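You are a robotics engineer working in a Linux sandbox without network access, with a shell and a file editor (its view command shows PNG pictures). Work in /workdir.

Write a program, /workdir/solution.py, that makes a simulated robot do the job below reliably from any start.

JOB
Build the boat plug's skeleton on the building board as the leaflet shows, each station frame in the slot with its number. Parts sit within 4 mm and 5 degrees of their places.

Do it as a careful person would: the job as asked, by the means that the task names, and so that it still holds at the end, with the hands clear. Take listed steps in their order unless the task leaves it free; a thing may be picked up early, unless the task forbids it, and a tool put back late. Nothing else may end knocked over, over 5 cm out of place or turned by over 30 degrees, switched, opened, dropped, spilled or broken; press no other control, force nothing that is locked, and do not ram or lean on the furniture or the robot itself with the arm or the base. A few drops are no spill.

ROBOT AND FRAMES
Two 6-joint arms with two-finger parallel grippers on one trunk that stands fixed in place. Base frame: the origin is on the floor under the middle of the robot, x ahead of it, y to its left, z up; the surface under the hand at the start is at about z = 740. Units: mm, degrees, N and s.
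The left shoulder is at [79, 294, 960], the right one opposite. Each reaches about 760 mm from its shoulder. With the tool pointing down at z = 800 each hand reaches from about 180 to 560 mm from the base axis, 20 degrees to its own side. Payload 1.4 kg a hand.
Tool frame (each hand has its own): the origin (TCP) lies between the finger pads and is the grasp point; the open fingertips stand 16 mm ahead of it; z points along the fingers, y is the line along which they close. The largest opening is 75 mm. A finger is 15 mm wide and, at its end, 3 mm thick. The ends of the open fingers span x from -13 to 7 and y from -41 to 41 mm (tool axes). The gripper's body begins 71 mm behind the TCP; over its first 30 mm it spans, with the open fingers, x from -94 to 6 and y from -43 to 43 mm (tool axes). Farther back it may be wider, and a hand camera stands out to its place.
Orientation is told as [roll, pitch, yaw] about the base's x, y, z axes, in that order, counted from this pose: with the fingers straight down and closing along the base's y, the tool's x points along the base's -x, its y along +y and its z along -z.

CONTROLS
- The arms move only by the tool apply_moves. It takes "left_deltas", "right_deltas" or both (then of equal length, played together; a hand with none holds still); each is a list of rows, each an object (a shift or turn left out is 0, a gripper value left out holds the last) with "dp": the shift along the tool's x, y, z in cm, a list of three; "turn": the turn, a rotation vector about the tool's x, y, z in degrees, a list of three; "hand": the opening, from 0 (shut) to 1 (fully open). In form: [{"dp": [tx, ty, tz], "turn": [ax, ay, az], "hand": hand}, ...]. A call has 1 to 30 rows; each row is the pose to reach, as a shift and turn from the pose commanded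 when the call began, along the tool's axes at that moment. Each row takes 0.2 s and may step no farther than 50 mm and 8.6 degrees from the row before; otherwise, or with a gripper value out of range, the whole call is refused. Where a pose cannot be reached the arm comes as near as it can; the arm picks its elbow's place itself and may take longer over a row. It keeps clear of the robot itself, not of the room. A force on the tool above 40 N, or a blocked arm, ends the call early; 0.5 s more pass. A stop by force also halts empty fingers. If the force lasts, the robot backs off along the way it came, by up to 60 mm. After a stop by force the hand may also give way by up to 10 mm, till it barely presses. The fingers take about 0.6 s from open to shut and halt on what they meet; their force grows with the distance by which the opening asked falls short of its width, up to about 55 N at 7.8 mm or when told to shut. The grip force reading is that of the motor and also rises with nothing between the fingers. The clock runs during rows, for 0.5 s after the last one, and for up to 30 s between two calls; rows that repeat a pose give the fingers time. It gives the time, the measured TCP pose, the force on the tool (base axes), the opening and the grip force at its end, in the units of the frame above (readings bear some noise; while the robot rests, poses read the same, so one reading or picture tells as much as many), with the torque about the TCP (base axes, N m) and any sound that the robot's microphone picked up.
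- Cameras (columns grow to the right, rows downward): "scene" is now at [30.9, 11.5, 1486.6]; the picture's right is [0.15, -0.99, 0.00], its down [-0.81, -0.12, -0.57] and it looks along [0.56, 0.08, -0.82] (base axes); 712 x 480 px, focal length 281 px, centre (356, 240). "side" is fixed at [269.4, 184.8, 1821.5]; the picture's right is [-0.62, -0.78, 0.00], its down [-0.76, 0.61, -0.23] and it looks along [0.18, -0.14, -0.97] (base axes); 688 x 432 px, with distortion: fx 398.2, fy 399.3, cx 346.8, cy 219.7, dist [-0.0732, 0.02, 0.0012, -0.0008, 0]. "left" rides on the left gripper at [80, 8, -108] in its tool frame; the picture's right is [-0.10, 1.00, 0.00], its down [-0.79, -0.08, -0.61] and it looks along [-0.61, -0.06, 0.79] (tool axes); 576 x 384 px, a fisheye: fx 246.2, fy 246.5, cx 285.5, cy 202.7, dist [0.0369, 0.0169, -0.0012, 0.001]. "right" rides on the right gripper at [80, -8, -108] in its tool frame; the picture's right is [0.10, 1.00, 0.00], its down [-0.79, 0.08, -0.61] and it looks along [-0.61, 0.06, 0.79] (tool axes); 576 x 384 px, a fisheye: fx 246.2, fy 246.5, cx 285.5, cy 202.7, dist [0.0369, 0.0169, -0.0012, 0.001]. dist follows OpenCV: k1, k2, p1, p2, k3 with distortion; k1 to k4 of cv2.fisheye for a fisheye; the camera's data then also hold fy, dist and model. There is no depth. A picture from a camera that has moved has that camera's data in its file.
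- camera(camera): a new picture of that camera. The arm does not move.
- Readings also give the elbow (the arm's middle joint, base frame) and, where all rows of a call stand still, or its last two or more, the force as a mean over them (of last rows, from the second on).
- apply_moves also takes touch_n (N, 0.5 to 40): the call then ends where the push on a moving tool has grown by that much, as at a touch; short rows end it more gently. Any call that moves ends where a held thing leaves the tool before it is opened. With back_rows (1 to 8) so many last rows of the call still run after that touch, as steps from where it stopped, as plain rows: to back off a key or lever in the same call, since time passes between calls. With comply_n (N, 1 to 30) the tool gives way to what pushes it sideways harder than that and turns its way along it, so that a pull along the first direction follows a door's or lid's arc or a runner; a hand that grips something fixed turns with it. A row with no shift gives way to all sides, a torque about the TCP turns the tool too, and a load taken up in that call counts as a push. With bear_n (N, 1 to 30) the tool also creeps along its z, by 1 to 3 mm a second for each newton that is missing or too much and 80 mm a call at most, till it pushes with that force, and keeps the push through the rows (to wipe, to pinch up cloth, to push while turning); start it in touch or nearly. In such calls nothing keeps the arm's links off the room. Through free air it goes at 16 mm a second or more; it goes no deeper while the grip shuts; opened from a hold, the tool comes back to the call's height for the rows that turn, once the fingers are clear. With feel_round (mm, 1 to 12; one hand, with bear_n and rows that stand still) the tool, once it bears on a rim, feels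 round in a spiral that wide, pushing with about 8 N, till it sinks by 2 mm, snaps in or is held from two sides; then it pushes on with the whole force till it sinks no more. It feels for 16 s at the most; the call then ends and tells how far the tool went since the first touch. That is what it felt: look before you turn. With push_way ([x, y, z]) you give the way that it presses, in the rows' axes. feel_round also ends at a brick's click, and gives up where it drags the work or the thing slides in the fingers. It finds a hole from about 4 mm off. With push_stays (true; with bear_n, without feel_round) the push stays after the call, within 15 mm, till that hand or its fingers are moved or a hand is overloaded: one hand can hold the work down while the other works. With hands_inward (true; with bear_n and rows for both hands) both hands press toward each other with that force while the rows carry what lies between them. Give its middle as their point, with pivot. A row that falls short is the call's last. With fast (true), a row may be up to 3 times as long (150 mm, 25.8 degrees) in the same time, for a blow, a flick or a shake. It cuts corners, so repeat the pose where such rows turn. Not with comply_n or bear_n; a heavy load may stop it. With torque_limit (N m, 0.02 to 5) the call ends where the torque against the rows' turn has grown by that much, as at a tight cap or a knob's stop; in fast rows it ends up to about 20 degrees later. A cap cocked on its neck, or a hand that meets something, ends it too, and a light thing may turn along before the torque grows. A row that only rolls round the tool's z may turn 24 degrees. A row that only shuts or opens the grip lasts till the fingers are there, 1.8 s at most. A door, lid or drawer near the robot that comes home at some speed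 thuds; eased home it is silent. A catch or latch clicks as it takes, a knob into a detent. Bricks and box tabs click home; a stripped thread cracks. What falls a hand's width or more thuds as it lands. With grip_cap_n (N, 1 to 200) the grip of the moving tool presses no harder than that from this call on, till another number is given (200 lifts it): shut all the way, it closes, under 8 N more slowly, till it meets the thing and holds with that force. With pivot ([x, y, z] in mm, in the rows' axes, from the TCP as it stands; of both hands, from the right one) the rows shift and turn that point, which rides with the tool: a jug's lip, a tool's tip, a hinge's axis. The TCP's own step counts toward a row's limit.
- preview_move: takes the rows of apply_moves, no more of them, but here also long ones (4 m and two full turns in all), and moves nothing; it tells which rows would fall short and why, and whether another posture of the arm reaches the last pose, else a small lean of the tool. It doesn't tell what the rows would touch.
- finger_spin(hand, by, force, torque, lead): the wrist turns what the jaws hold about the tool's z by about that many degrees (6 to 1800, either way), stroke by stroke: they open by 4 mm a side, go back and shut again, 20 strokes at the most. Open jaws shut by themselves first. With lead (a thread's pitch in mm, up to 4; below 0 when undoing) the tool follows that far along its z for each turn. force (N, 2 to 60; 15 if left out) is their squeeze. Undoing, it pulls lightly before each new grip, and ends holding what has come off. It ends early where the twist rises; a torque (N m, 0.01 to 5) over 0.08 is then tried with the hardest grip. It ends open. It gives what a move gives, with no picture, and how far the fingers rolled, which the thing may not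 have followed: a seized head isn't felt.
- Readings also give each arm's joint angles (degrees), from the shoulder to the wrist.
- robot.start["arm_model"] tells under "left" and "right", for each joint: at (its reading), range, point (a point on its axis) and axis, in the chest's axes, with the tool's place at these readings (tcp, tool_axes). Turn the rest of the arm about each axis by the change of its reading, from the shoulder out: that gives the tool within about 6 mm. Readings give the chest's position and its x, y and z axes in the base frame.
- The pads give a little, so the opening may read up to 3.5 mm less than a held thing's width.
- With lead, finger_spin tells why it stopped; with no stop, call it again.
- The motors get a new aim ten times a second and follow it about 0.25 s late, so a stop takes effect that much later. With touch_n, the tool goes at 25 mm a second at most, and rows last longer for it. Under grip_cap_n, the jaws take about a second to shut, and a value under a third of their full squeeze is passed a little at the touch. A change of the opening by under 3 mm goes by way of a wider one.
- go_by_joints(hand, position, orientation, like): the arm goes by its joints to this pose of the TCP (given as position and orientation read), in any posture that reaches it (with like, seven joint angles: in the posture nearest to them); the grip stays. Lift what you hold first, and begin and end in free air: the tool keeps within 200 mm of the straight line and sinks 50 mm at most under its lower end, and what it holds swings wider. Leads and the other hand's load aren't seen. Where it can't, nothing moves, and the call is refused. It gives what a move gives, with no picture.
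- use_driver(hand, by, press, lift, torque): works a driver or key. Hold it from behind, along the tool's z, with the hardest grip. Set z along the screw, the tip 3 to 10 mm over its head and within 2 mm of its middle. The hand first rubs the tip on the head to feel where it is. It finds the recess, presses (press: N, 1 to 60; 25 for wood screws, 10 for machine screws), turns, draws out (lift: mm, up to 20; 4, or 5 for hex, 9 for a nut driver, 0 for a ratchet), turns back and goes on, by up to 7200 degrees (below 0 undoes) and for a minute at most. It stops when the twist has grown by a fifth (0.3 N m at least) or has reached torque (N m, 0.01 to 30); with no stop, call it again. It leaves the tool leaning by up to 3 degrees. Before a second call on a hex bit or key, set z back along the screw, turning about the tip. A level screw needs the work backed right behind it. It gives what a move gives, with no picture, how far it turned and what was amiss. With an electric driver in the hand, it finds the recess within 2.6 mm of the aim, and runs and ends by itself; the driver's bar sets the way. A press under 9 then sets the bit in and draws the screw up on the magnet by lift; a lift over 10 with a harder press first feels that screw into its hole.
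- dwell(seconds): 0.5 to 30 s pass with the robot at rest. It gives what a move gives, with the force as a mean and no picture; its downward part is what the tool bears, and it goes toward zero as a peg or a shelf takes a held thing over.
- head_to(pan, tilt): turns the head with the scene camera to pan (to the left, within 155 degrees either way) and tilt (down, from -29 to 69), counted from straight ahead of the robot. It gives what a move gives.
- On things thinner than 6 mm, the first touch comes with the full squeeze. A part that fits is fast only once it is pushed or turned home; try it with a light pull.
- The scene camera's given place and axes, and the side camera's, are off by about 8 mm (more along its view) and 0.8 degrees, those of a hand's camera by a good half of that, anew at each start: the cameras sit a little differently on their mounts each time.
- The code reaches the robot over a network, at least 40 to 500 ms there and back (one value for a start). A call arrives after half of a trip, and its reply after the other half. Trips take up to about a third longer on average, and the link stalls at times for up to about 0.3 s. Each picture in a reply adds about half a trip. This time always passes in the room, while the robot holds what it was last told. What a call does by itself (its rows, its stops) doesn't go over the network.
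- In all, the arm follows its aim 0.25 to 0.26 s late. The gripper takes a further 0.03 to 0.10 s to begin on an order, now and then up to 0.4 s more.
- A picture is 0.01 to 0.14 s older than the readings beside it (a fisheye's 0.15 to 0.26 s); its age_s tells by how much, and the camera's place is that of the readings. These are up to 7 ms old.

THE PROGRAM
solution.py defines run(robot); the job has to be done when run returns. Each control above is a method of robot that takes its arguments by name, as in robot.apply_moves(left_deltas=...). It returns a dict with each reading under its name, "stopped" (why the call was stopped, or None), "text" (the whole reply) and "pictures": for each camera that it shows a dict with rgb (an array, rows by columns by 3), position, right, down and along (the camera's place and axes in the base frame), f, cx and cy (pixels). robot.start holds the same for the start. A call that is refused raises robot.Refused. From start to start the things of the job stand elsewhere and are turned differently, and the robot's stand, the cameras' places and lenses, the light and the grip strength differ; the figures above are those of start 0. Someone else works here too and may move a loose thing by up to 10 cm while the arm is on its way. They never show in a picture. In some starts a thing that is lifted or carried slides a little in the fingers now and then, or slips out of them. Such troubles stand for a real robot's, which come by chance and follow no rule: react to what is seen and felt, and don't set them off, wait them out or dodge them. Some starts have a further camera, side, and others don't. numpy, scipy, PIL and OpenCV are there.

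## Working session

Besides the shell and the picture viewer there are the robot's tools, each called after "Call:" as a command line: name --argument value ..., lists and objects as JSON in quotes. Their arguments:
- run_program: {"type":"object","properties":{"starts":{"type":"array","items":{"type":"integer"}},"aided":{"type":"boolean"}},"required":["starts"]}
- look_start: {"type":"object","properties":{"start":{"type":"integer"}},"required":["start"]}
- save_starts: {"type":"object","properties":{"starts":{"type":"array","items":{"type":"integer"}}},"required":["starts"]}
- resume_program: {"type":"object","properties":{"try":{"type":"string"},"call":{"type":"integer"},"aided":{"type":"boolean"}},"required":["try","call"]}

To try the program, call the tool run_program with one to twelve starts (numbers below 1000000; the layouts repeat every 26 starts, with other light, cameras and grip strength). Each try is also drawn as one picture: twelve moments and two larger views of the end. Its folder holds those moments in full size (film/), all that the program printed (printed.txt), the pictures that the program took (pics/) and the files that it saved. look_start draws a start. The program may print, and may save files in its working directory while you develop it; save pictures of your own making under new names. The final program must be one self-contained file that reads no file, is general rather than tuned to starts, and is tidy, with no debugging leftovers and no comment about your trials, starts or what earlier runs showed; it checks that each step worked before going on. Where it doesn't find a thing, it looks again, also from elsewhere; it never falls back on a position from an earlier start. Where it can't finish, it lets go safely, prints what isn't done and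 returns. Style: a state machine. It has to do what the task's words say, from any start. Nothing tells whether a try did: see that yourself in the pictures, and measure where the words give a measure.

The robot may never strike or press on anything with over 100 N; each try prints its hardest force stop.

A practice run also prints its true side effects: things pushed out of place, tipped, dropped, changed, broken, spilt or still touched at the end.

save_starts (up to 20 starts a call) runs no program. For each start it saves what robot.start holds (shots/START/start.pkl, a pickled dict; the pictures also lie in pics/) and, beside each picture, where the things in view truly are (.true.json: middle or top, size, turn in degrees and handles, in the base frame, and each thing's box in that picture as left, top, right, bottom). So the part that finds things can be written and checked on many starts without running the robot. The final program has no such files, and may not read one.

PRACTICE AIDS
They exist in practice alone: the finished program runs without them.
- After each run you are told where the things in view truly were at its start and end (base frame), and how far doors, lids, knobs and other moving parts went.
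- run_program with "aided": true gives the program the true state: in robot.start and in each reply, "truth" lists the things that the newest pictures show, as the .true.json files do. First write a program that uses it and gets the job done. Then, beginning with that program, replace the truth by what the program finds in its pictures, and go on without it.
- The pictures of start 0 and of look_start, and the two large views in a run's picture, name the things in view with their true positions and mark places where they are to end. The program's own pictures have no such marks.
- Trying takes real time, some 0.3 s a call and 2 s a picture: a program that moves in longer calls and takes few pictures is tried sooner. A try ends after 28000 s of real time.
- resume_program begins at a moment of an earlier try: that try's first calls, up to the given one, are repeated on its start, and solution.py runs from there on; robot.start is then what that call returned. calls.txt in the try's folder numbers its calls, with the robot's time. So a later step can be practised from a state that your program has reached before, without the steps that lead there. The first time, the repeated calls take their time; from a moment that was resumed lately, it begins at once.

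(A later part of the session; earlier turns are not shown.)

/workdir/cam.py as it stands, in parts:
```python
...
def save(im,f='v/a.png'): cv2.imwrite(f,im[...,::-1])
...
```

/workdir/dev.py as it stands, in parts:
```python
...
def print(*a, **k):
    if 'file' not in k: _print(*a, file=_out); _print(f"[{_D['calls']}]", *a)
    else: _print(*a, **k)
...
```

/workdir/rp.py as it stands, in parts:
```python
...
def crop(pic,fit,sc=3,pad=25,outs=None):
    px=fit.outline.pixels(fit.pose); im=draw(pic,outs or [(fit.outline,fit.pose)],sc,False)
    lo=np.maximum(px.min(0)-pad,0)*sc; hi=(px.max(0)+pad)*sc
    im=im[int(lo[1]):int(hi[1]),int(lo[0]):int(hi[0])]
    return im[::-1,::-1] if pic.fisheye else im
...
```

Call:
run_program --starts '[108,109,110,111,112,113,114,115,116,117,118,119]'

```text
start 108: the program ran to its end; ended at 853 s after 435 calls; force stops 0; side effects: none; picture: runs/044_start108/film.png
truly, at the start (base frame, mm): first station frame middle [490.0, -345.0, 782.0], turned -90.0 degrees; second station frame middle [490.0, 295.0, 786.0], turned -90.0 degrees; third station frame middle [490.0, -395.0, 789.0], turned -90.0 degrees; fourth station frame middle [490.0, 395.0, 789.0], turned -90.0 degrees; fifth station frame middle [490.0, -295.0, 788.0], turned -90.0 degrees; sixth station frame middle [490.0, 345.0, 784.0], turned -90.0 degrees; stern block middle [259.0, 303.0, 773.0], turned -155.0 degrees; bow block middle [345.0, -510.0, 773.0], turned -108.0 degrees; curved stringer middle [332.0, 139.0, 747.0], turned -90.0 degrees; curved stringer middle [257.0, 63.0, 747.0], turned -93.0 degrees; keel fin middle [317.0, -254.0, 767.0], turned -51.0 degrees; rudder middle [344.0, 338.0, 761.0], turned 16.0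 degrees; keel batten middle [390.0, 9.0, 760.0], turned -93.0 degrees
truly, at the end (base frame, mm): first station frame middle [490.0, 135.0, 791.0], turned -90.0 degrees; second station frame middle [490.0, 81.0, 795.0], turned -90.0 degrees; third station frame middle [490.0, 27.0, 798.0], turned -90.0 degrees; fourth station frame middle [490.0, -27.0, 798.0], turned -90.0 degrees; fifth station frame middle [490.0, -81.0, 797.0], turned -90.0 degrees; sixth station frame middle [490.0, -135.0, 793.0], turned -90.0 degrees; stern block middle [490.0, 183.0, 791.0], turned -90.0 degrees; bow block middle [490.0, -193.0, 791.0], turned -90.0 degrees; curved stringer middle [532.0, 1.0, 806.0], turned -93.0 degrees; curved stringer middle [447.0, 0.0, 806.0], turned 93.0 degrees; keel fin middle [490.0, -5.0, 866.0], turned -90.0 degrees; rudder middle [491.0, 143.0, 846.0], turned -90.0 degrees; keel batten middle [490.0, 1.0, 831.0], turned -90.0 degrees
The skeleton is built.

start 109: the program ran to its end; ended at 1024 s after 429 calls; force stops 0; side effects: none; picture: runs/044_start109/film.png
truly, at the start (base frame, mm): first station frame middle [490.0, -345.0, 782.0], turned -90.0 degrees; second station frame middle [490.0, 295.0, 786.0], turned -90.0 degrees; third station frame middle [490.0, -395.0, 789.0], turned -90.0 degrees; fourth station frame middle [490.0, 395.0, 789.0], turned -90.0 degrees; fifth station frame middle [490.0, -295.0, 788.0], turned -90.0 degrees; sixth station frame middle [490.0, 345.0, 784.0], turned -90.0 degrees; stern block middle [360.0, 203.0, 773.0], turned -95.0 degrees; bow block middle [280.0, -345.0, 773.0], turned -23.0 degrees; curved stringer middle [319.0, 0.0, 747.0], turned -90.0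 degrees; curved stringer middle [263.0, -21.0, 747.0], turned -89.0 degrees; keel fin middle [322.0, -243.0, 767.0], turned -72.0 degrees; rudder middle [297.0, 418.0, 761.0], turned 67.0 degrees; keel batten middle [366.0, -52.0, 760.0], turned -89.0 degrees
truly, at the end (base frame, mm): first station frame middle [490.0, 135.0, 791.0], turned -90.0 degrees; second station frame middle [490.0, 81.0, 795.0], turned -90.0 degrees; third station frame middle [490.0, 27.0, 798.0], turned -90.0 degrees; fourth station frame middle [490.0, -27.0, 798.0], turned -90.0 degrees; fifth station frame middle [490.0, -81.0, 797.0], turned -90.0 degrees; sixth station frame middle [490.0, -135.0, 793.0], turned -90.0 degrees; stern block middle [490.0, 183.0, 791.0], turned -90.0 degrees; bow block middle [490.0, -193.0, 791.0], turned -90.0 degrees; curved stringer middle [447.0, 2.0, 806.0], turned 93.0 degrees; curved stringer middle [533.0, 1.0, 806.0], turned -93.0 degrees; keel fin middle [490.0, -4.0, 866.0], turned -90.0 degrees; rudder middle [489.0, 145.0, 846.0], turned -90.0 degrees; keel batten middle [490.0, 1.0, 831.0], turned -90.0 degrees
The skeleton is built.

start 110: the program ran to its end; ended at 943 s after 469 calls; force stops 0; side effects: none; picture: runs/044_start110/film.png
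truly, at the start (base frame, mm): first station frame middle [490.0, -295.0, 782.0], turned -90.0 degrees; second station frame middle [490.0, 345.0, 786.0], turned -90.0 degrees; third station frame middle [490.0, -345.0, 789.0], turned -90.0 degrees; fourth station frame middle [490.0, 445.0, 789.0], turned -90.0 degrees; fifth station frame middle [490.0, -245.0, 788.0], turned -90.0 degrees; sixth station frame middle [490.0, 395.0, 784.0], turned -90.0 degrees; stern block middle [325.0, 504.0, 773.0], turned 150.0 degrees; bow block middle [313.0, -174.0, 773.0], turned -85.0 degrees; curved stringer middle [319.0, 50.0, 747.0], turned -90.0 degrees; curved stringer middle [256.0, 98.0, 747.0], turned -90.0 degrees; keel fin middle [342.0, -305.0, 767.0], turned -66.0 degrees; rudder middle [263.0, 368.0, 761.0], turned -8.0 degrees; keel batten middle [371.0, 98.0, 760.0], turned 95.0 degrees
truly, at the end (base frame, mm): first station frame middle [490.0, 185.0, 791.0], turned -90.0 degrees; second station frame middle [490.0, 131.0, 795.0], turned -90.0 degrees; third station frame middle [490.0, 77.0, 798.0], turned -89.0 degrees; fourth station frame middle [490.0, 23.0, 798.0], turned -90.0 degrees; fifth station frame middle [490.0, -31.0, 797.0], turned -90.0 degrees; sixth station frame middle [490.0, -85.0, 793.0], turned -90.0 degrees; stern block middle [490.0, 233.0, 791.0], turned -90.0 degrees; bow block middle [490.0, -143.0, 791.0], turned -90.0 degrees; curved stringer middle [533.0, 48.0, 806.0], turned -93.0 degrees; curved stringer middle [448.0, 48.0, 806.0], turned 93.0 degrees; keel fin middle [490.0, 46.0, 866.0], turned -89.0 degrees; rudder middle [489.0, 194.0, 846.0], turned -90.0 degrees; keel batten middle [490.0, 50.0, 831.0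], turned -90.0 degrees
Setback: the fingers do not get round the fin.
The skeleton is built.

start 111: the program ran to its end; ended at 1041 s after 453 calls; force stops 0; side effects: none; picture: runs/044_start111/film.png
truly, at the start (base frame, mm): first station frame middle [490.0, -345.0, 782.0], turned -90.0 degrees; second station frame middle [490.0, 295.0, 786.0], turned -90.0 degrees; third station frame middle [490.0, -395.0, 789.0], turned -90.0 degrees; fourth station frame middle [490.0, 395.0, 789.0], turned -90.0 degrees; fifth station frame middle [490.0, -295.0, 788.0], turned -90.0 degrees; sixth station frame middle [490.0, 345.0, 784.0], turned -90.0 degrees; stern block middle [584.0, 213.0, 773.0], turned -7.0 degrees; bow block middle [359.0, -248.0, 773.0], turned -36.0 degrees; curved stringer middle [321.0, 2.0, 747.0], turned -90.0 degrees; curved stringer middle [267.0, -83.0, 747.0], turned -89.0 degrees; keel fin middle [342.0, -348.0, 767.0], turned -84.0 degrees; rudder middle [348.0, 316.0, 761.0], turned -160.0 degrees; keel batten middle [380.0, 17.0, 760.0], turned 93.0 degrees
truly, at the end (base frame, mm): first station frame middle [490.0, 135.0, 791.0], turned -90.0 degrees; second station frame middle [490.0, 81.0, 795.0], turned -90.0 degrees; third station frame middle [490.0, 27.0, 798.0], turned -90.0 degrees; fourth station frame middle [490.0, -27.0, 798.0], turned -90.0 degrees; fifth station frame middle [490.0, -81.0, 797.0], turned -90.0 degrees; sixth station frame middle [490.0, -135.0, 793.0], turned -90.0 degrees; stern block middle [490.0, 183.0, 791.0], turned -90.0 degrees; bow block middle [490.0, -193.0, 791.0], turned -90.0 degrees; curved stringer middle [447.0, -1.0, 806.0], turned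 93.0 degrees; curved stringer middle [533.0, -1.0, 806.0], turned -93.0 degrees; keel fin middle [491.0, -4.0, 867.0], turned -90.0 degrees; rudder middle [491.0, 143.0, 846.0], turned -89.0 degrees; keel batten middle [491.0, 1.0, 831.0], turned -90.0 degrees
The skeleton is built.

start 112: the program ran to its end; ended at 787 s after 401 calls; force stops 0; side effects: none; picture: runs/044_start112/film.png
truly, at the start (base frame, mm): first station frame middle [490.0, -345.0, 782.0], turned -90.0 degrees; second station frame middle [490.0, 295.0, 786.0], turned -90.0 degrees; third station frame middle [490.0, -395.0, 789.0], turned -90.0 degrees; fourth station frame middle [490.0, 395.0, 789.0], turned -90.0 degrees; fifth station frame middle [490.0, -295.0, 788.0], turned -90.0 degrees; sixth station frame middle [490.0, 345.0, 784.0], turned -90.0 degrees; stern block middle [337.0, 224.0, 773.0], turned -77.0 degrees; bow block middle [321.0, -243.0, 773.0], turned -108.0 degrees; curved stringer middle [319.0, 0.0, 747.0], turned -90.0 degrees; curved stringer middle [259.0, -16.0, 747.0], turned -90.0 degrees; keel fin middle [339.0, -360.0, 767.0], turned -86.0 degrees; rudder middle [294.0, 388.0, 761.0], turned 39.0 degrees; keel batten middle [368.0, 4.0, 760.0], turned -87.0 degrees; leaflet middle [742.0, 136.0, 873.0], turned -73.0 degrees
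truly, at the end (base frame, mm): first station frame middle [490.0, 135.0, 791.0], turned -90.0 degrees; second station frame middle [490.0, 81.0, 795.0], turned -90.0 degrees; third station frame middle [490.0, 27.0, 798.0], turned -90.0 degrees; fourth station frame middle [490.0, -27.0, 798.0], turned -90.0 degrees; fifth station frame middle [490.0, -81.0, 797.0], turned -90.0 degrees; sixth station frame middle [490.0, -135.0, 793.0], turned -90.0 degrees; stern block middle [490.0, 183.0, 791.0], turned -90.0 degrees; bow block middle [490.0, -193.0, 791.0], turned -90.0 degrees; curved stringer middle [447.0, -3.0, 806.0], turned 93.0 degrees; curved stringer middle [532.0, -2.0, 806.0], turned -93.0 degrees; keel fin middle [490.0, -3.0, 866.0], turned -90.0 degrees; rudder middle [491.0, 144.0, 846.0], turned -90.0 degrees; keel batten middle [490.0, 2.0, 831.0], turned -90.0 degrees
The skeleton is built.

start 113: the program ran to its end; ended at 1541 s after 657 calls; force stops 0; side effects: none; picture: runs/044_start113/film.png
truly, at the start (base frame, mm): first station frame middle [540.0, -345.0, 782.0], turned -90.0 degrees; second station frame middle [540.0, 295.0, 786.0], turned -90.0 degrees; third station frame middle [540.0, -395.0, 789.0], turned -90.0 degrees; fourth station frame middle [540.0, 395.0, 789.0], turned -90.0 degrees; fifth station frame middle [540.0, -295.0, 788.0], turned -90.0 degrees; sixth station frame middle [540.0, 345.0, 784.0], turned -90.0 degrees; stern block middle [364.0, 447.0, 773.0], turned -117.0 degrees; bow block middle [295.0, -337.0, 773.0], turned -157.0 degrees; curved stringer middle [369.0, 0.0, 747.0], turned -90.0 degrees; curved stringer middle [322.0, 0.0, 747.0], turned -90.0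 degrees; keel fin middle [424.0, -306.0, 767.0], turned -70.0 degrees; rudder middle [442.0, 352.0, 761.0], turned -163.0 degrees; keel batten middle [429.0, -62.0, 760.0], turned -94.0 degrees
truly, at the end (base frame, mm): first station frame middle [540.0, 135.0, 791.0], turned -90.0 degrees; second station frame middle [540.0, 81.0, 795.0], turned -90.0 degrees; third station frame middle [540.0, 27.0, 798.0], turned -90.0 degrees; fourth station frame middle [540.0, -27.0, 798.0], turned -90.0 degrees; fifth station frame middle [540.0, -81.0, 797.0], turned -90.0 degrees; sixth station frame middle [540.0, -135.0, 793.0], turned -90.0 degrees; stern block middle [540.0, 183.0, 791.0], turned -90.0 degrees; bow block middle [540.0, -193.0, 791.0], turned -90.0 degrees; curved stringer middle [583.0, -2.0, 806.0], turned -93.0 degrees; curved stringer middle [498.0, -1.0, 806.0], turned -87.0 degrees; keel fin middle [541.0, -6.0, 866.0], turned -90.0 degrees; rudder middle [541.0, 142.0, 846.0], turned -90.0 degrees; keel batten middle [541.0, -1.0, 831.0], turned -90.0 degrees
Setback: stopped in row 20 (left hand): the held thing left the tool.
Setback: the stringer has slid in the fingers.
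Setback: stopped in row 1 (left hand): the held thing left the tool.
Setback: the stringer could not be stood upright.
Setback: the keel batten had to be slid into the open.
The skeleton is built.

start 114: the program ran to its end; ended at 988 s after 441 calls; force stops 0; side effects: none; picture: runs/044_start114/film.png
truly, at the start (base frame, mm): first station frame middle [540.0, -395.0, 782.0], turned -90.0 degrees; second station frame middle [540.0, 245.0, 786.0], turned -90.0 degrees; third station frame middle [540.0, -445.0, 789.0], turned -90.0 degrees; fourth station frame middle [540.0, 345.0, 789.0], turned -90.0 degrees; fifth station frame middle [540.0, -345.0, 788.0], turned -90.0 degrees; sixth station frame middle [540.0, 295.0, 784.0], turned -90.0 degrees; stern block middle [435.0, 436.0, 773.0], turned 102.0 degrees; bow block middle [382.0, -298.0, 773.0], turned -104.0 degrees; curved stringer middle [357.0, -46.0, 747.0], turned -91.0 degrees; curved stringer middle [286.0, -223.0, 747.0], turned 91.0 degrees; keel fin middle [351.0, -414.0, 767.0], turned -75.0 degrees; rudder middle [284.0, 285.0, 761.0], turned -95.0 degrees; keel batten middle [423.0, -26.0, 760.0], turned -94.0 degrees
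truly, at the end (base frame, mm): first station frame middle [540.0, 85.0, 791.0], turned -90.0 degrees; second station frame middle [540.0, 31.0, 795.0], turned -90.0 degrees; third station frame middle [540.0, -23.0, 798.0], turned -90.0 degrees; fourth station frame middle [540.0, -77.0, 798.0], turned -90.0 degrees; fifth station frame middle [540.0, -131.0, 797.0], turned -90.0 degrees; sixth station frame middle [540.0, -185.0, 793.0], turned -90.0 degrees; stern block middle [540.0, 133.0, 791.0], turned -90.0 degrees; bow block middle [540.0, -243.0, 791.0], turned -90.0 degrees; curved stringer middle [582.0, -53.0, 806.0], turned -93.0 degrees; curved stringer middle [497.0, -50.0, 806.0], turned 93.0 degrees; keel fin middle [541.0, -54.0, 866.0], turned -90.0 degrees; rudder middle [541.0, 93.0, 846.0], turned -90.0 degrees; keel batten middle [540.0, -49.0, 831.0], turned -90.0 degrees
The skeleton is built.

start 115: the program ran to its end; ended at 895 s after 442 calls; force stops 0; side effects: none; picture: runs/044_start115/film.png
truly, at the start (base frame, mm): first station frame middle [490.0, -395.0, 782.0], turned -90.0 degrees; second station frame middle [490.0, 245.0, 786.0], turned -90.0 degrees; third station frame middle [490.0, -445.0, 789.0], turned -90.0 degrees; fourth station frame middle [490.0, 345.0, 789.0], turned -90.0 degrees; fifth station frame middle [490.0, -345.0, 788.0], turned -90.0 degrees; sixth station frame middle [490.0, 295.0, 784.0], turned -90.0 degrees; stern block middle [303.0, 314.0, 773.0], turned 38.0 degrees; bow block middle [293.0, -326.0, 773.0], turned -98.0 degrees; curved stringer middle [319.0, -50.0, 747.0], turned -90.0 degrees; curved stringer middle [272.0, -36.0, 747.0], turned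 -90.0 degrees; keel fin middle [364.0, -331.0, 767.0], turned -82.0 degrees; rudder middle [368.0, 197.0, 761.0], turned 107.0 degrees; keel batten middle [378.0, -7.0, 760.0], turned 86.0 degrees
truly, at the end (base frame, mm): first station frame middle [490.0, 85.0, 791.0], turned -90.0 degrees; second station frame middle [490.0, 31.0, 795.0], turned -90.0 degrees; third station frame middle [490.0, -23.0, 798.0], turned -90.0 degrees; fourth station frame middle [490.0, -76.0, 798.0], turned -90.0 degrees; fifth station frame middle [490.0, -131.0, 797.0], turned -90.0 degrees; sixth station frame middle [490.0, -185.0, 793.0], turned -90.0 degrees; stern block middle [490.0, 133.0, 791.0], turned -90.0 degrees; bow block middle [490.0, -243.0, 791.0], turned -90.0 degrees; curved stringer middle [448.0, -49.0, 806.0], turned 93.0 degrees; curved stringer middle [533.0, -49.0, 806.0], turned -93.0 degrees; keel fin middle [490.0, -55.0, 866.0], turned -91.0 degrees; rudder middle [490.0, 93.0, 846.0], turned -90.0 degrees; keel batten middle [490.0, -49.0, 831.0], turned -90.0 degrees
The skeleton is built.

start 116: the program ran to its end; ended at 1061 s after 465 calls; force stops 0; side effects: none; picture: runs/044_start116/film.png
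truly, at the start (base frame, mm): first station frame middle [540.0, -395.0, 782.0], turned -90.0 degrees; second station frame middle [540.0, 245.0, 786.0], turned -90.0 degrees; third station frame middle [540.0, -445.0, 789.0], turned -90.0 degrees; fourth station frame middle [540.0, 345.0, 789.0], turned -90.0 degrees; fifth station frame middle [540.0, -345.0, 788.0], turned -90.0 degrees; sixth station frame middle [540.0, 295.0, 784.0], turned -90.0 degrees; stern block middle [396.0, 316.0, 773.0], turned -19.0 degrees; bow block middle [390.0, -529.0, 773.0], turned -68.0 degrees; curved stringer middle [369.0, -50.0, 747.0], turned -90.0 degrees; curved stringer middle [307.0, -66.0, 747.0], turned -91.0 degrees; keel fin middle [347.0, -403.0, 767.0], turned -99.0 degrees; rudder middle [421.0, 188.0, 761.0], turned -6.0 degrees; keel batten middle [434.0, -32.0, 760.0], turned -93.0 degrees
truly, at the end (base frame, mm): first station frame middle [540.0, 85.0, 791.0], turned -90.0 degrees; second station frame middle [540.0, 31.0, 795.0], turned -90.0 degrees; third station frame middle [540.0, -23.0, 798.0], turned -90.0 degrees; fourth station frame middle [540.0, -77.0, 798.0], turned -90.0 degrees; fifth station frame middle [540.0, -131.0, 797.0], turned -90.0 degrees; sixth station frame middle [540.0, -185.0, 793.0], turned -90.0 degrees; stern block middle [540.0, 133.0, 791.0], turned -90.0 degrees; bow block middle [540.0, -243.0, 791.0], turned -90.0 degrees; curved stringer middle [582.0, -51.0, 806.0], turned -93.0 degrees; curved stringer middle [497.0, -51.0, 806.0], turned 93.0 degrees; keel fin middle [540.0, -53.0, 866.0], turned -90.0 degrees; rudder middle [540.0, 94.0, 846.0], turned -90.0 degrees; keel batten middle [540.0, -49.0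, 831.0], turned -90.0 degrees
Setback: the frame 4 has slid in the fingers.
The skeleton is built.

start 117: the program ran to its end; ended at 846 s after 435 calls; force stops 0; side effects: none; picture: runs/044_start117/film.png
truly, at the start (base frame, mm): first station frame middle [490.0, -345.0, 782.0], turned -90.0 degrees; second station frame middle [490.0, 295.0, 786.0], turned -90.0 degrees; third station frame middle [490.0, -395.0, 789.0], turned -90.0 degrees; fourth station frame middle [490.0, 395.0, 789.0], turned -90.0 degrees; fifth station frame middle [490.0, -295.0, 788.0], turned -90.0 degrees; sixth station frame middle [490.0, 345.0, 784.0], turned -90.0 degrees; stern block middle [364.0, 384.0, 773.0], turned 163.0 degrees; bow block middle [272.0, -311.0, 773.0], turned 59.0 degrees; curved stringer middle [319.0, 0.0, 747.0], turned -90.0 degrees; curved stringer middle [253.0, 33.0, 747.0], turned -92.0 degrees; keel fin middle [366.0, -370.0, 767.0], turned -87.0 degrees; rudder middle [270.0, 398.0, 761.0], turned 170.0 degrees; keel batten middle [371.0, -67.0, 760.0], turned -91.0 degrees
truly, at the end (base frame, mm): first station frame middle [490.0, 135.0, 791.0], turned -90.0 degrees; second station frame middle [490.0, 81.0, 795.0], turned -90.0 degrees; third station frame middle [490.0, 27.0, 798.0], turned -90.0 degrees; fourth station frame middle [490.0, -27.0, 798.0], turned -90.0 degrees; fifth station frame middle [490.0, -81.0, 797.0], turned -90.0 degrees; sixth station frame middle [490.0, -135.0, 793.0], turned -90.0 degrees; stern block middle [490.0, 183.0, 791.0], turned -90.0 degrees; bow block middle [490.0, -193.0, 791.0], turned -90.0 degrees; curved stringer middle [447.0, 0.0, 806.0],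 turned 93.0 degrees; curved stringer middle [532.0, 1.0, 806.0], turned -93.0 degrees; keel fin middle [489.0, -5.0, 866.0], turned -90.0 degrees; rudder middle [489.0, 144.0, 846.0], turned -90.0 degrees; keel batten middle [489.0, 0.0, 831.0], turned -90.0 degrees
The skeleton is built.

start 118: the program ran to its end; ended at 929 s after 453 calls; force stops 0; side effects: none; picture: runs/044_start118/film.png
truly, at the start (base frame, mm): first station frame middle [540.0, -445.0, 782.0], turned -90.0 degrees; second station frame middle [540.0, 195.0, 786.0], turned -90.0 degrees; third station frame middle [540.0, -495.0, 789.0], turned -90.0 degrees; fourth station frame middle [540.0, 295.0, 789.0], turned -90.0 degrees; fifth station frame middle [540.0, -395.0, 788.0], turned -90.0 degrees; sixth station frame middle [540.0, 245.0, 784.0], turned -90.0 degrees; stern block middle [386.0, 300.0, 773.0], turned -76.0 degrees; bow block middle [323.0, -446.0, 773.0], turned -69.0 degrees; curved stringer middle [386.0, -89.0, 747.0], turned -88.0 degrees; curved stringer middle [305.0, -69.0, 747.0], turned -93.0 degrees; keel fin middle [356.0, -346.0, 767.0], turned -117.0 degrees; rudder middle [412.0, 230.0, 761.0], turned -122.0 degrees; keel batten middle [440.0, -74.0, 760.0], turned -91.0 degrees
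truly, at the end (base frame, mm): first station frame middle [540.0, 35.0, 791.0], turned -90.0 degrees; second station frame middle [540.0, -19.0, 795.0], turned -90.0 degrees; third station frame middle [540.0, -73.0, 798.0], turned -90.0 degrees; fourth station frame middle [540.0, -126.0, 798.0], turned -90.0 degrees; fifth station frame middle [540.0, -181.0, 797.0], turned -90.0 degrees; sixth station frame middle [540.0, -235.0, 793.0], turned -90.0 degrees; stern block middle [540.0, 83.0, 791.0], turned -90.0 degrees; bow block middle [540.0, -293.0, 791.0], turned -90.0 degrees; curved stringer middle [497.0, -100.0, 806.0], turned 93.0 degrees; curved stringer middle [582.0, -101.0, 806.0], turned -93.0 degrees; keel fin middle [539.0, -104.0, 866.0], turned -91.0 degrees; rudder middle [540.0, 44.0, 846.0], turned -90.0 degrees; keel batten middle [539.0, -98.0, 831.0], turned -90.0 degrees
The skeleton is built.

start 119: the program ran to its end; ended at 1205 s after 578 calls; force stops 0; side effects: none; picture: runs/044_start119/film.png
truly, at the start (base frame, mm): first station frame middle [540.0, -395.0, 782.0], turned -90.0 degrees; second station frame middle [540.0, 245.0, 786.0], turned -90.0 degrees; third station frame middle [540.0, -445.0, 789.0], turned -90.0 degrees; fourth station frame middle [540.0, 345.0, 789.0], turned -90.0 degrees; fifth station frame middle [540.0, -345.0, 788.0], turned -90.0 degrees; sixth station frame middle [540.0, 295.0, 784.0], turned -90.0 degrees; stern block middle [381.0, 212.0, 773.0], turned 74.0 degrees; bow block middle [347.0, -308.0, 773.0], turned 139.0 degrees; curved stringer middle [369.0, -50.0, 747.0], turned -90.0 degrees; curved stringer middle [313.0, -60.0, 747.0], turned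 -93.0 degrees; keel fin middle [372.0, -435.0, 767.0], turned -79.0 degrees; rudder middle [369.0, 366.0, 761.0], turned 145.0 degrees; keel batten middle [418.0, -64.0, 760.0], turned -88.0 degrees
truly, at the end (base frame, mm): first station frame middle [540.0, 85.0, 791.0], turned -90.0 degrees; second station frame middle [540.0, 31.0, 795.0], turned -90.0 degrees; third station frame middle [540.0, -23.0, 798.0], turned -90.0 degrees; fourth station frame middle [540.0, -77.0, 798.0], turned -90.0 degrees; fifth station frame middle [540.0, -131.0, 797.0], turned -90.0 degrees; sixth station frame middle [540.0, -185.0, 793.0], turned -90.0 degrees; stern block middle [540.0, 134.0, 792.0], turned -90.0 degrees; bow block middle [540.0, -243.0, 791.0], turned -90.0 degrees; curved stringer middle [498.0, -51.0, 806.0], turned 93.0 degrees; curved stringer middle [583.0, -50.0, 806.0], turned -93.0 degrees; keel fin middle [541.0, -53.0, 866.0], turned -90.0 degrees; rudder middle [541.0, 94.0, 846.0], turned -90.0 degrees; keel batten middle [541.0, -48.0, 831.0], turned -90.0 degrees
Setback: the frame 6 has slid in the fingers.
Setback: the frame 6 has slid in the fingers.
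Setback: stopped in row 13 (left hand): the held thing left the tool.
The skeleton is built.
```

```bash
cd /workdir && cmp solution.py sol_v044.py && echo same && wc solution.py && python3 -c "import ast;ast.parse(open('solution.py').read());print('ok')" && ls runs | tail -15 && ls runs/044_start113 && cat runs/044_start113/printed.txt | tail -60
```

```text
same
  2555  15584 129466 solution.py
ok
041_start90
042_start90
043_start103
044_start108
044_start109
044_start110
044_start111
044_start112
044_start113
044_start114
044_start115
044_start116
044_start117
044_start118
044_start119
calls.txt
film
film.png
pics
printed.txt
solution.py
Setback: stopped in row 20 (left hand): the held thing left the tool.
Setback: the stringer has slid in the fingers.
Setback: stopped in row 1 (left hand): the held thing left the tool.
Setback: the stringer could not be stood upright.
Setback: the keel batten had to be slid into the open.
The skeleton is built.
```

View /workdir/runs/044_start113/film.png

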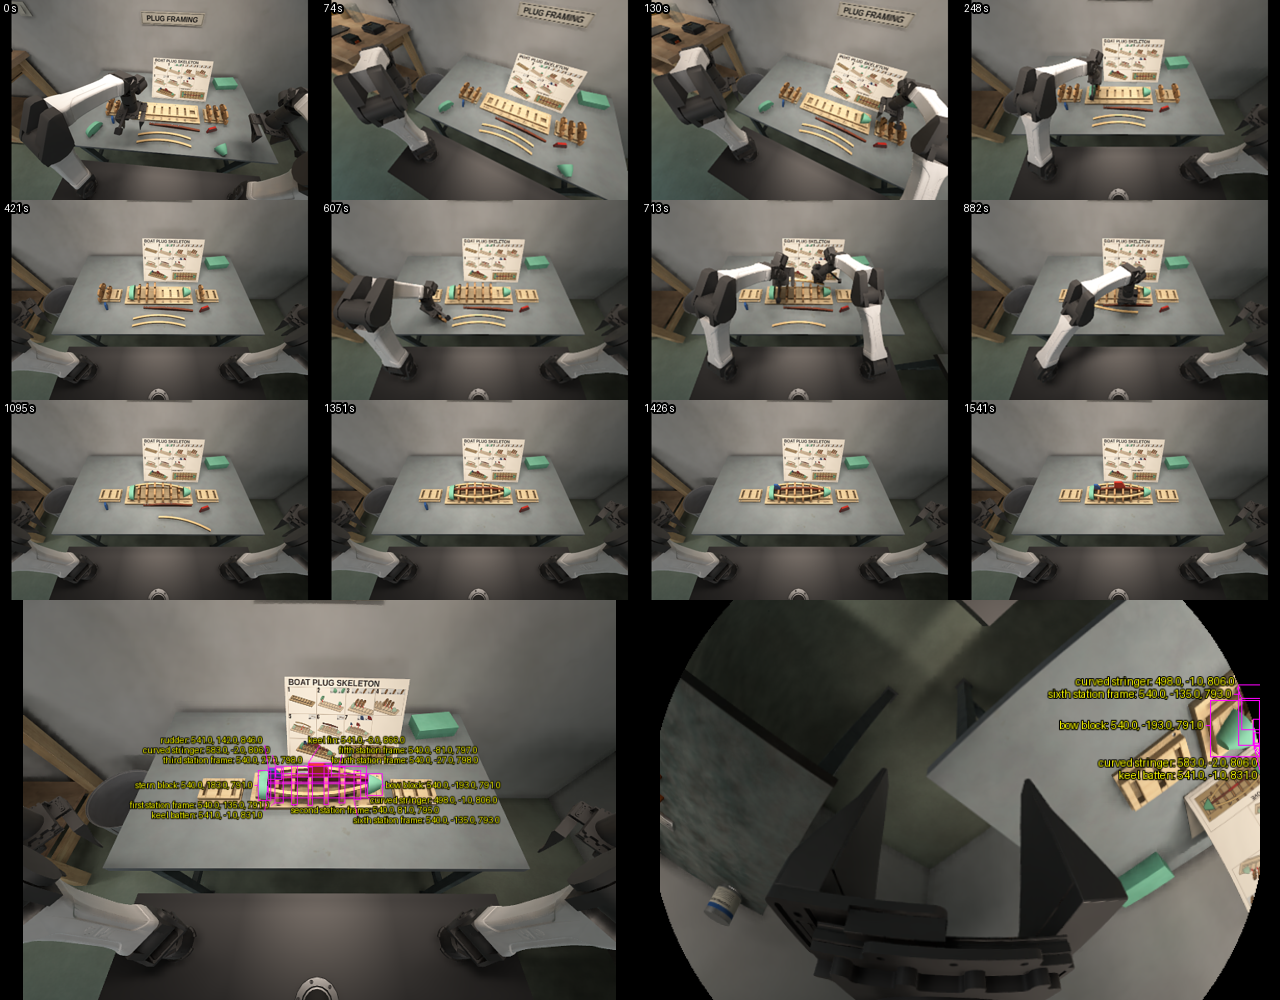

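```bash
cd /workdir && ls runs/044_start113/film runs/044_start113/pics | tail -40; python3 - <<'E'
import glob
from PIL import Image
ims=[]
for s in range(108,120):
    fs=sorted(glob.glob(f'runs/044_start{s}/pics/*scene.png'))
    f=fs[-1]
    im=Image.open(f).convert('RGB')
    print(s,f,im.size)
E
for s in $(seq 108 119); do echo "== $s"; cat runs/044_start$s/printed.txt; done
```

```text
644_left.json
644_left.png
645_right.json
645_right.png
647_left.json
647_left.png
648_right.json
648_right.png
650_left.json
650_left.png
651_right.json
651_right.png
654_right.json
654_right.png
662_scene.json
662_scene.png
665_right.json
665_right.png
670_right.json
670_right.png
673_right.json
673_right.png
679_right.json
679_right.png
684_right.json
684_right.png
691_right.json
691_right.png
692_left.json
692_left.png
696_right.json
696_right.png
697_left.json
697_left.png
700_left.json
700_left.png
707_scene.json
707_scene.png
710_right.json
710_right.png
108 runs/044_start108/pics/476_scene.png (712, 480)
109 runs/044_start109/pics/471_scene.png (712, 480)
110 runs/044_start110/pics/512_scene.png (712, 480)
111 runs/044_start111/pics/498_scene.png (712, 480)
112 runs/044_start112/pics/442_scene.png (712, 480)
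113 runs/044_start113/pics/707_scene.png (712, 480)
114 runs/044_start114/pics/485_scene.png (712, 480)
115 runs/044_start115/pics/484_scene.png (712, 480)
116 runs/044_start116/pics/509_scene.png (712, 480)
117 runs/044_start117/pics/475_scene.png (712, 480)
118 runs/044_start118/pics/496_scene.png (712, 480)
119 runs/044_start119/pics/625_scene.png (712, 480)
== 108
The skeleton is built.
== 109
The skeleton is built.
== 110
Setback: the fingers do not get round the fin.
The skeleton is built.
== 111
The skeleton is built.
== 112
The skeleton is built.
== 113
Setback: stopped in row 20 (left hand): the held thing left the tool.
Setback: the stringer has slid in the fingers.
Setback: stopped in row 1 (left hand): the held thing left the tool.
Setback: the stringer could not be stood upright.
Setback: the keel batten had to be slid into the open.
The skeleton is built.
== 114
The skeleton is built.
== 115
The skeleton is built.
== 116
Setback: the frame 4 has slid in the fingers.
The skeleton is built.
== 117
The skeleton is built.
== 118
The skeleton is built.
== 119
Setback: the frame 6 has slid in the fingers.
Setback: the frame 6 has slid in the fingers.
Setback: stopped in row 13 (left hand): the held thing left the tool.
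The skeleton is built.
```

```bash
cd /workdir && ls runs/044_start113/film && python3 - <<'E'
import glob
from PIL import Image, ImageDraw
W,H=480,240
out=Image.new('RGB',(W*3,H*4))
for i,s in enumerate(range(108,120)):
    f=sorted(glob.glob(f'runs/044_start{s}/pics/*scene.png'))[-1]
    im=Image.open(f).convert('RGB').crop((236,150,476,270)).resize((W,H),Image.LANCZOS)
    ImageDraw.Draw(im).text((4,4),str(s),fill=(255,255,0))
    out.paste(im,((i%3)*W,(i//3)*H))
out.save('ends044.png')
E
```

```text
00_0s.png
01_74s.png
02_130s.png
03_248s.png
04_421s.png
05_607s.png
06_713s.png
07_882s.png
08_1095s.png
09_1351s.png
10_1426s.png
11_1541s.png
```

View /workdir/ends044.png

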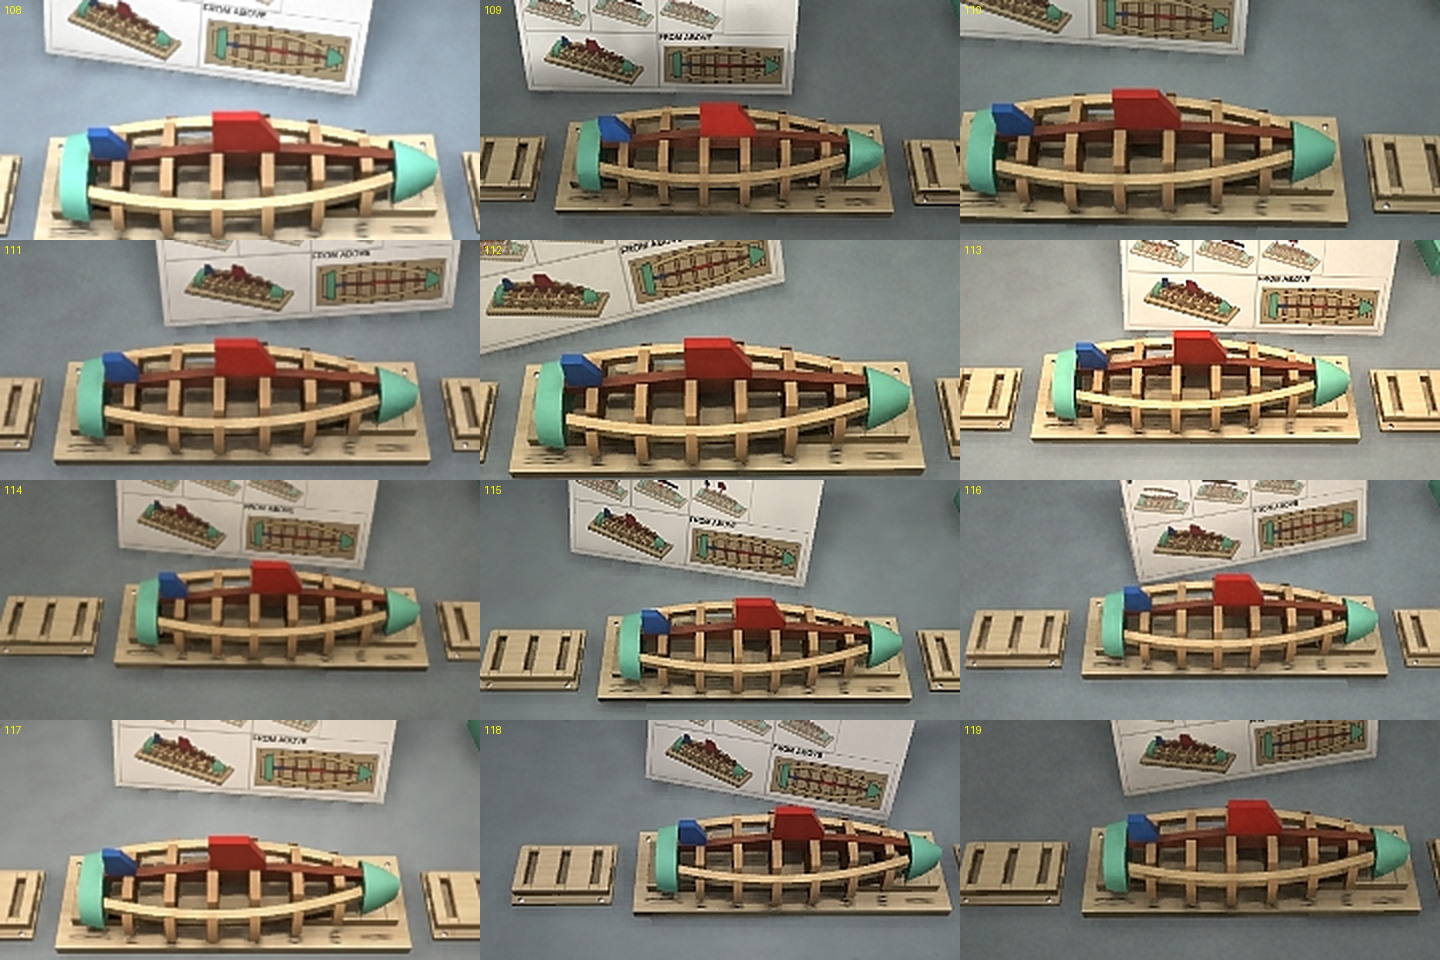

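```bash
cd /workdir && cmp solution.py runs/044_start113/solution.py && echo "identical to the tested file"; grep -nE "open\(|imread|imwrite|pickle|truth|np\.load|np\.save|TODO|DEBUG|debug|trial|start [0-9]|run [0-9]" solution.py; grep -nE "^(import|from) |print\(" solution.py; sed -n 1,30p solution.py
```

```text
identical to the tested file
568:# The arms: kinematics, and what lies between their readings and the truth
7:import contextlib
8:import copy
9:import dataclasses
10:import functools
11:import itertools
12:import math
14:import cv2
15:import numpy as np
16:from scipy.optimize import linear_sum_assignment
17:from scipy.spatial import cKDTree
18:from scipy.spatial.transform import Rotation
2102:                print(f"Setback: {trouble}.")
2550:        print(f"Not in place: {', '.join(left)}." if left else "The skeleton is built.")
"""Builds the boat plug's skeleton on the building board.

The program knows the kit's shapes and fits them to the edges in its pictures. The board serves as
the gauge for both arms. `Builder`, at the end of the file, is the state machine that does the job.
"""

import contextlib
import copy
import dataclasses
import functools
import itertools
import math

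import cv2
import numpy as np
from scipy.optimize import linear_sum_assignment
from scipy.spatial import cKDTree
from scipy.spatial.transform import Rotation

# ---------------------------------------------------------------------------
# Poses (4 x 4 matrices, mm and degrees)
# ---------------------------------------------------------------------------

DOWN = np.diag([-1.0, 1.0, -1.0])
UP = np.array([0.0, 0.0, 1.0])
SAME = np.eye(4)


def unit(v):
    return v / (np.linalg.norm(v, axis=-1, keepdims=True) + 1e-12)
```

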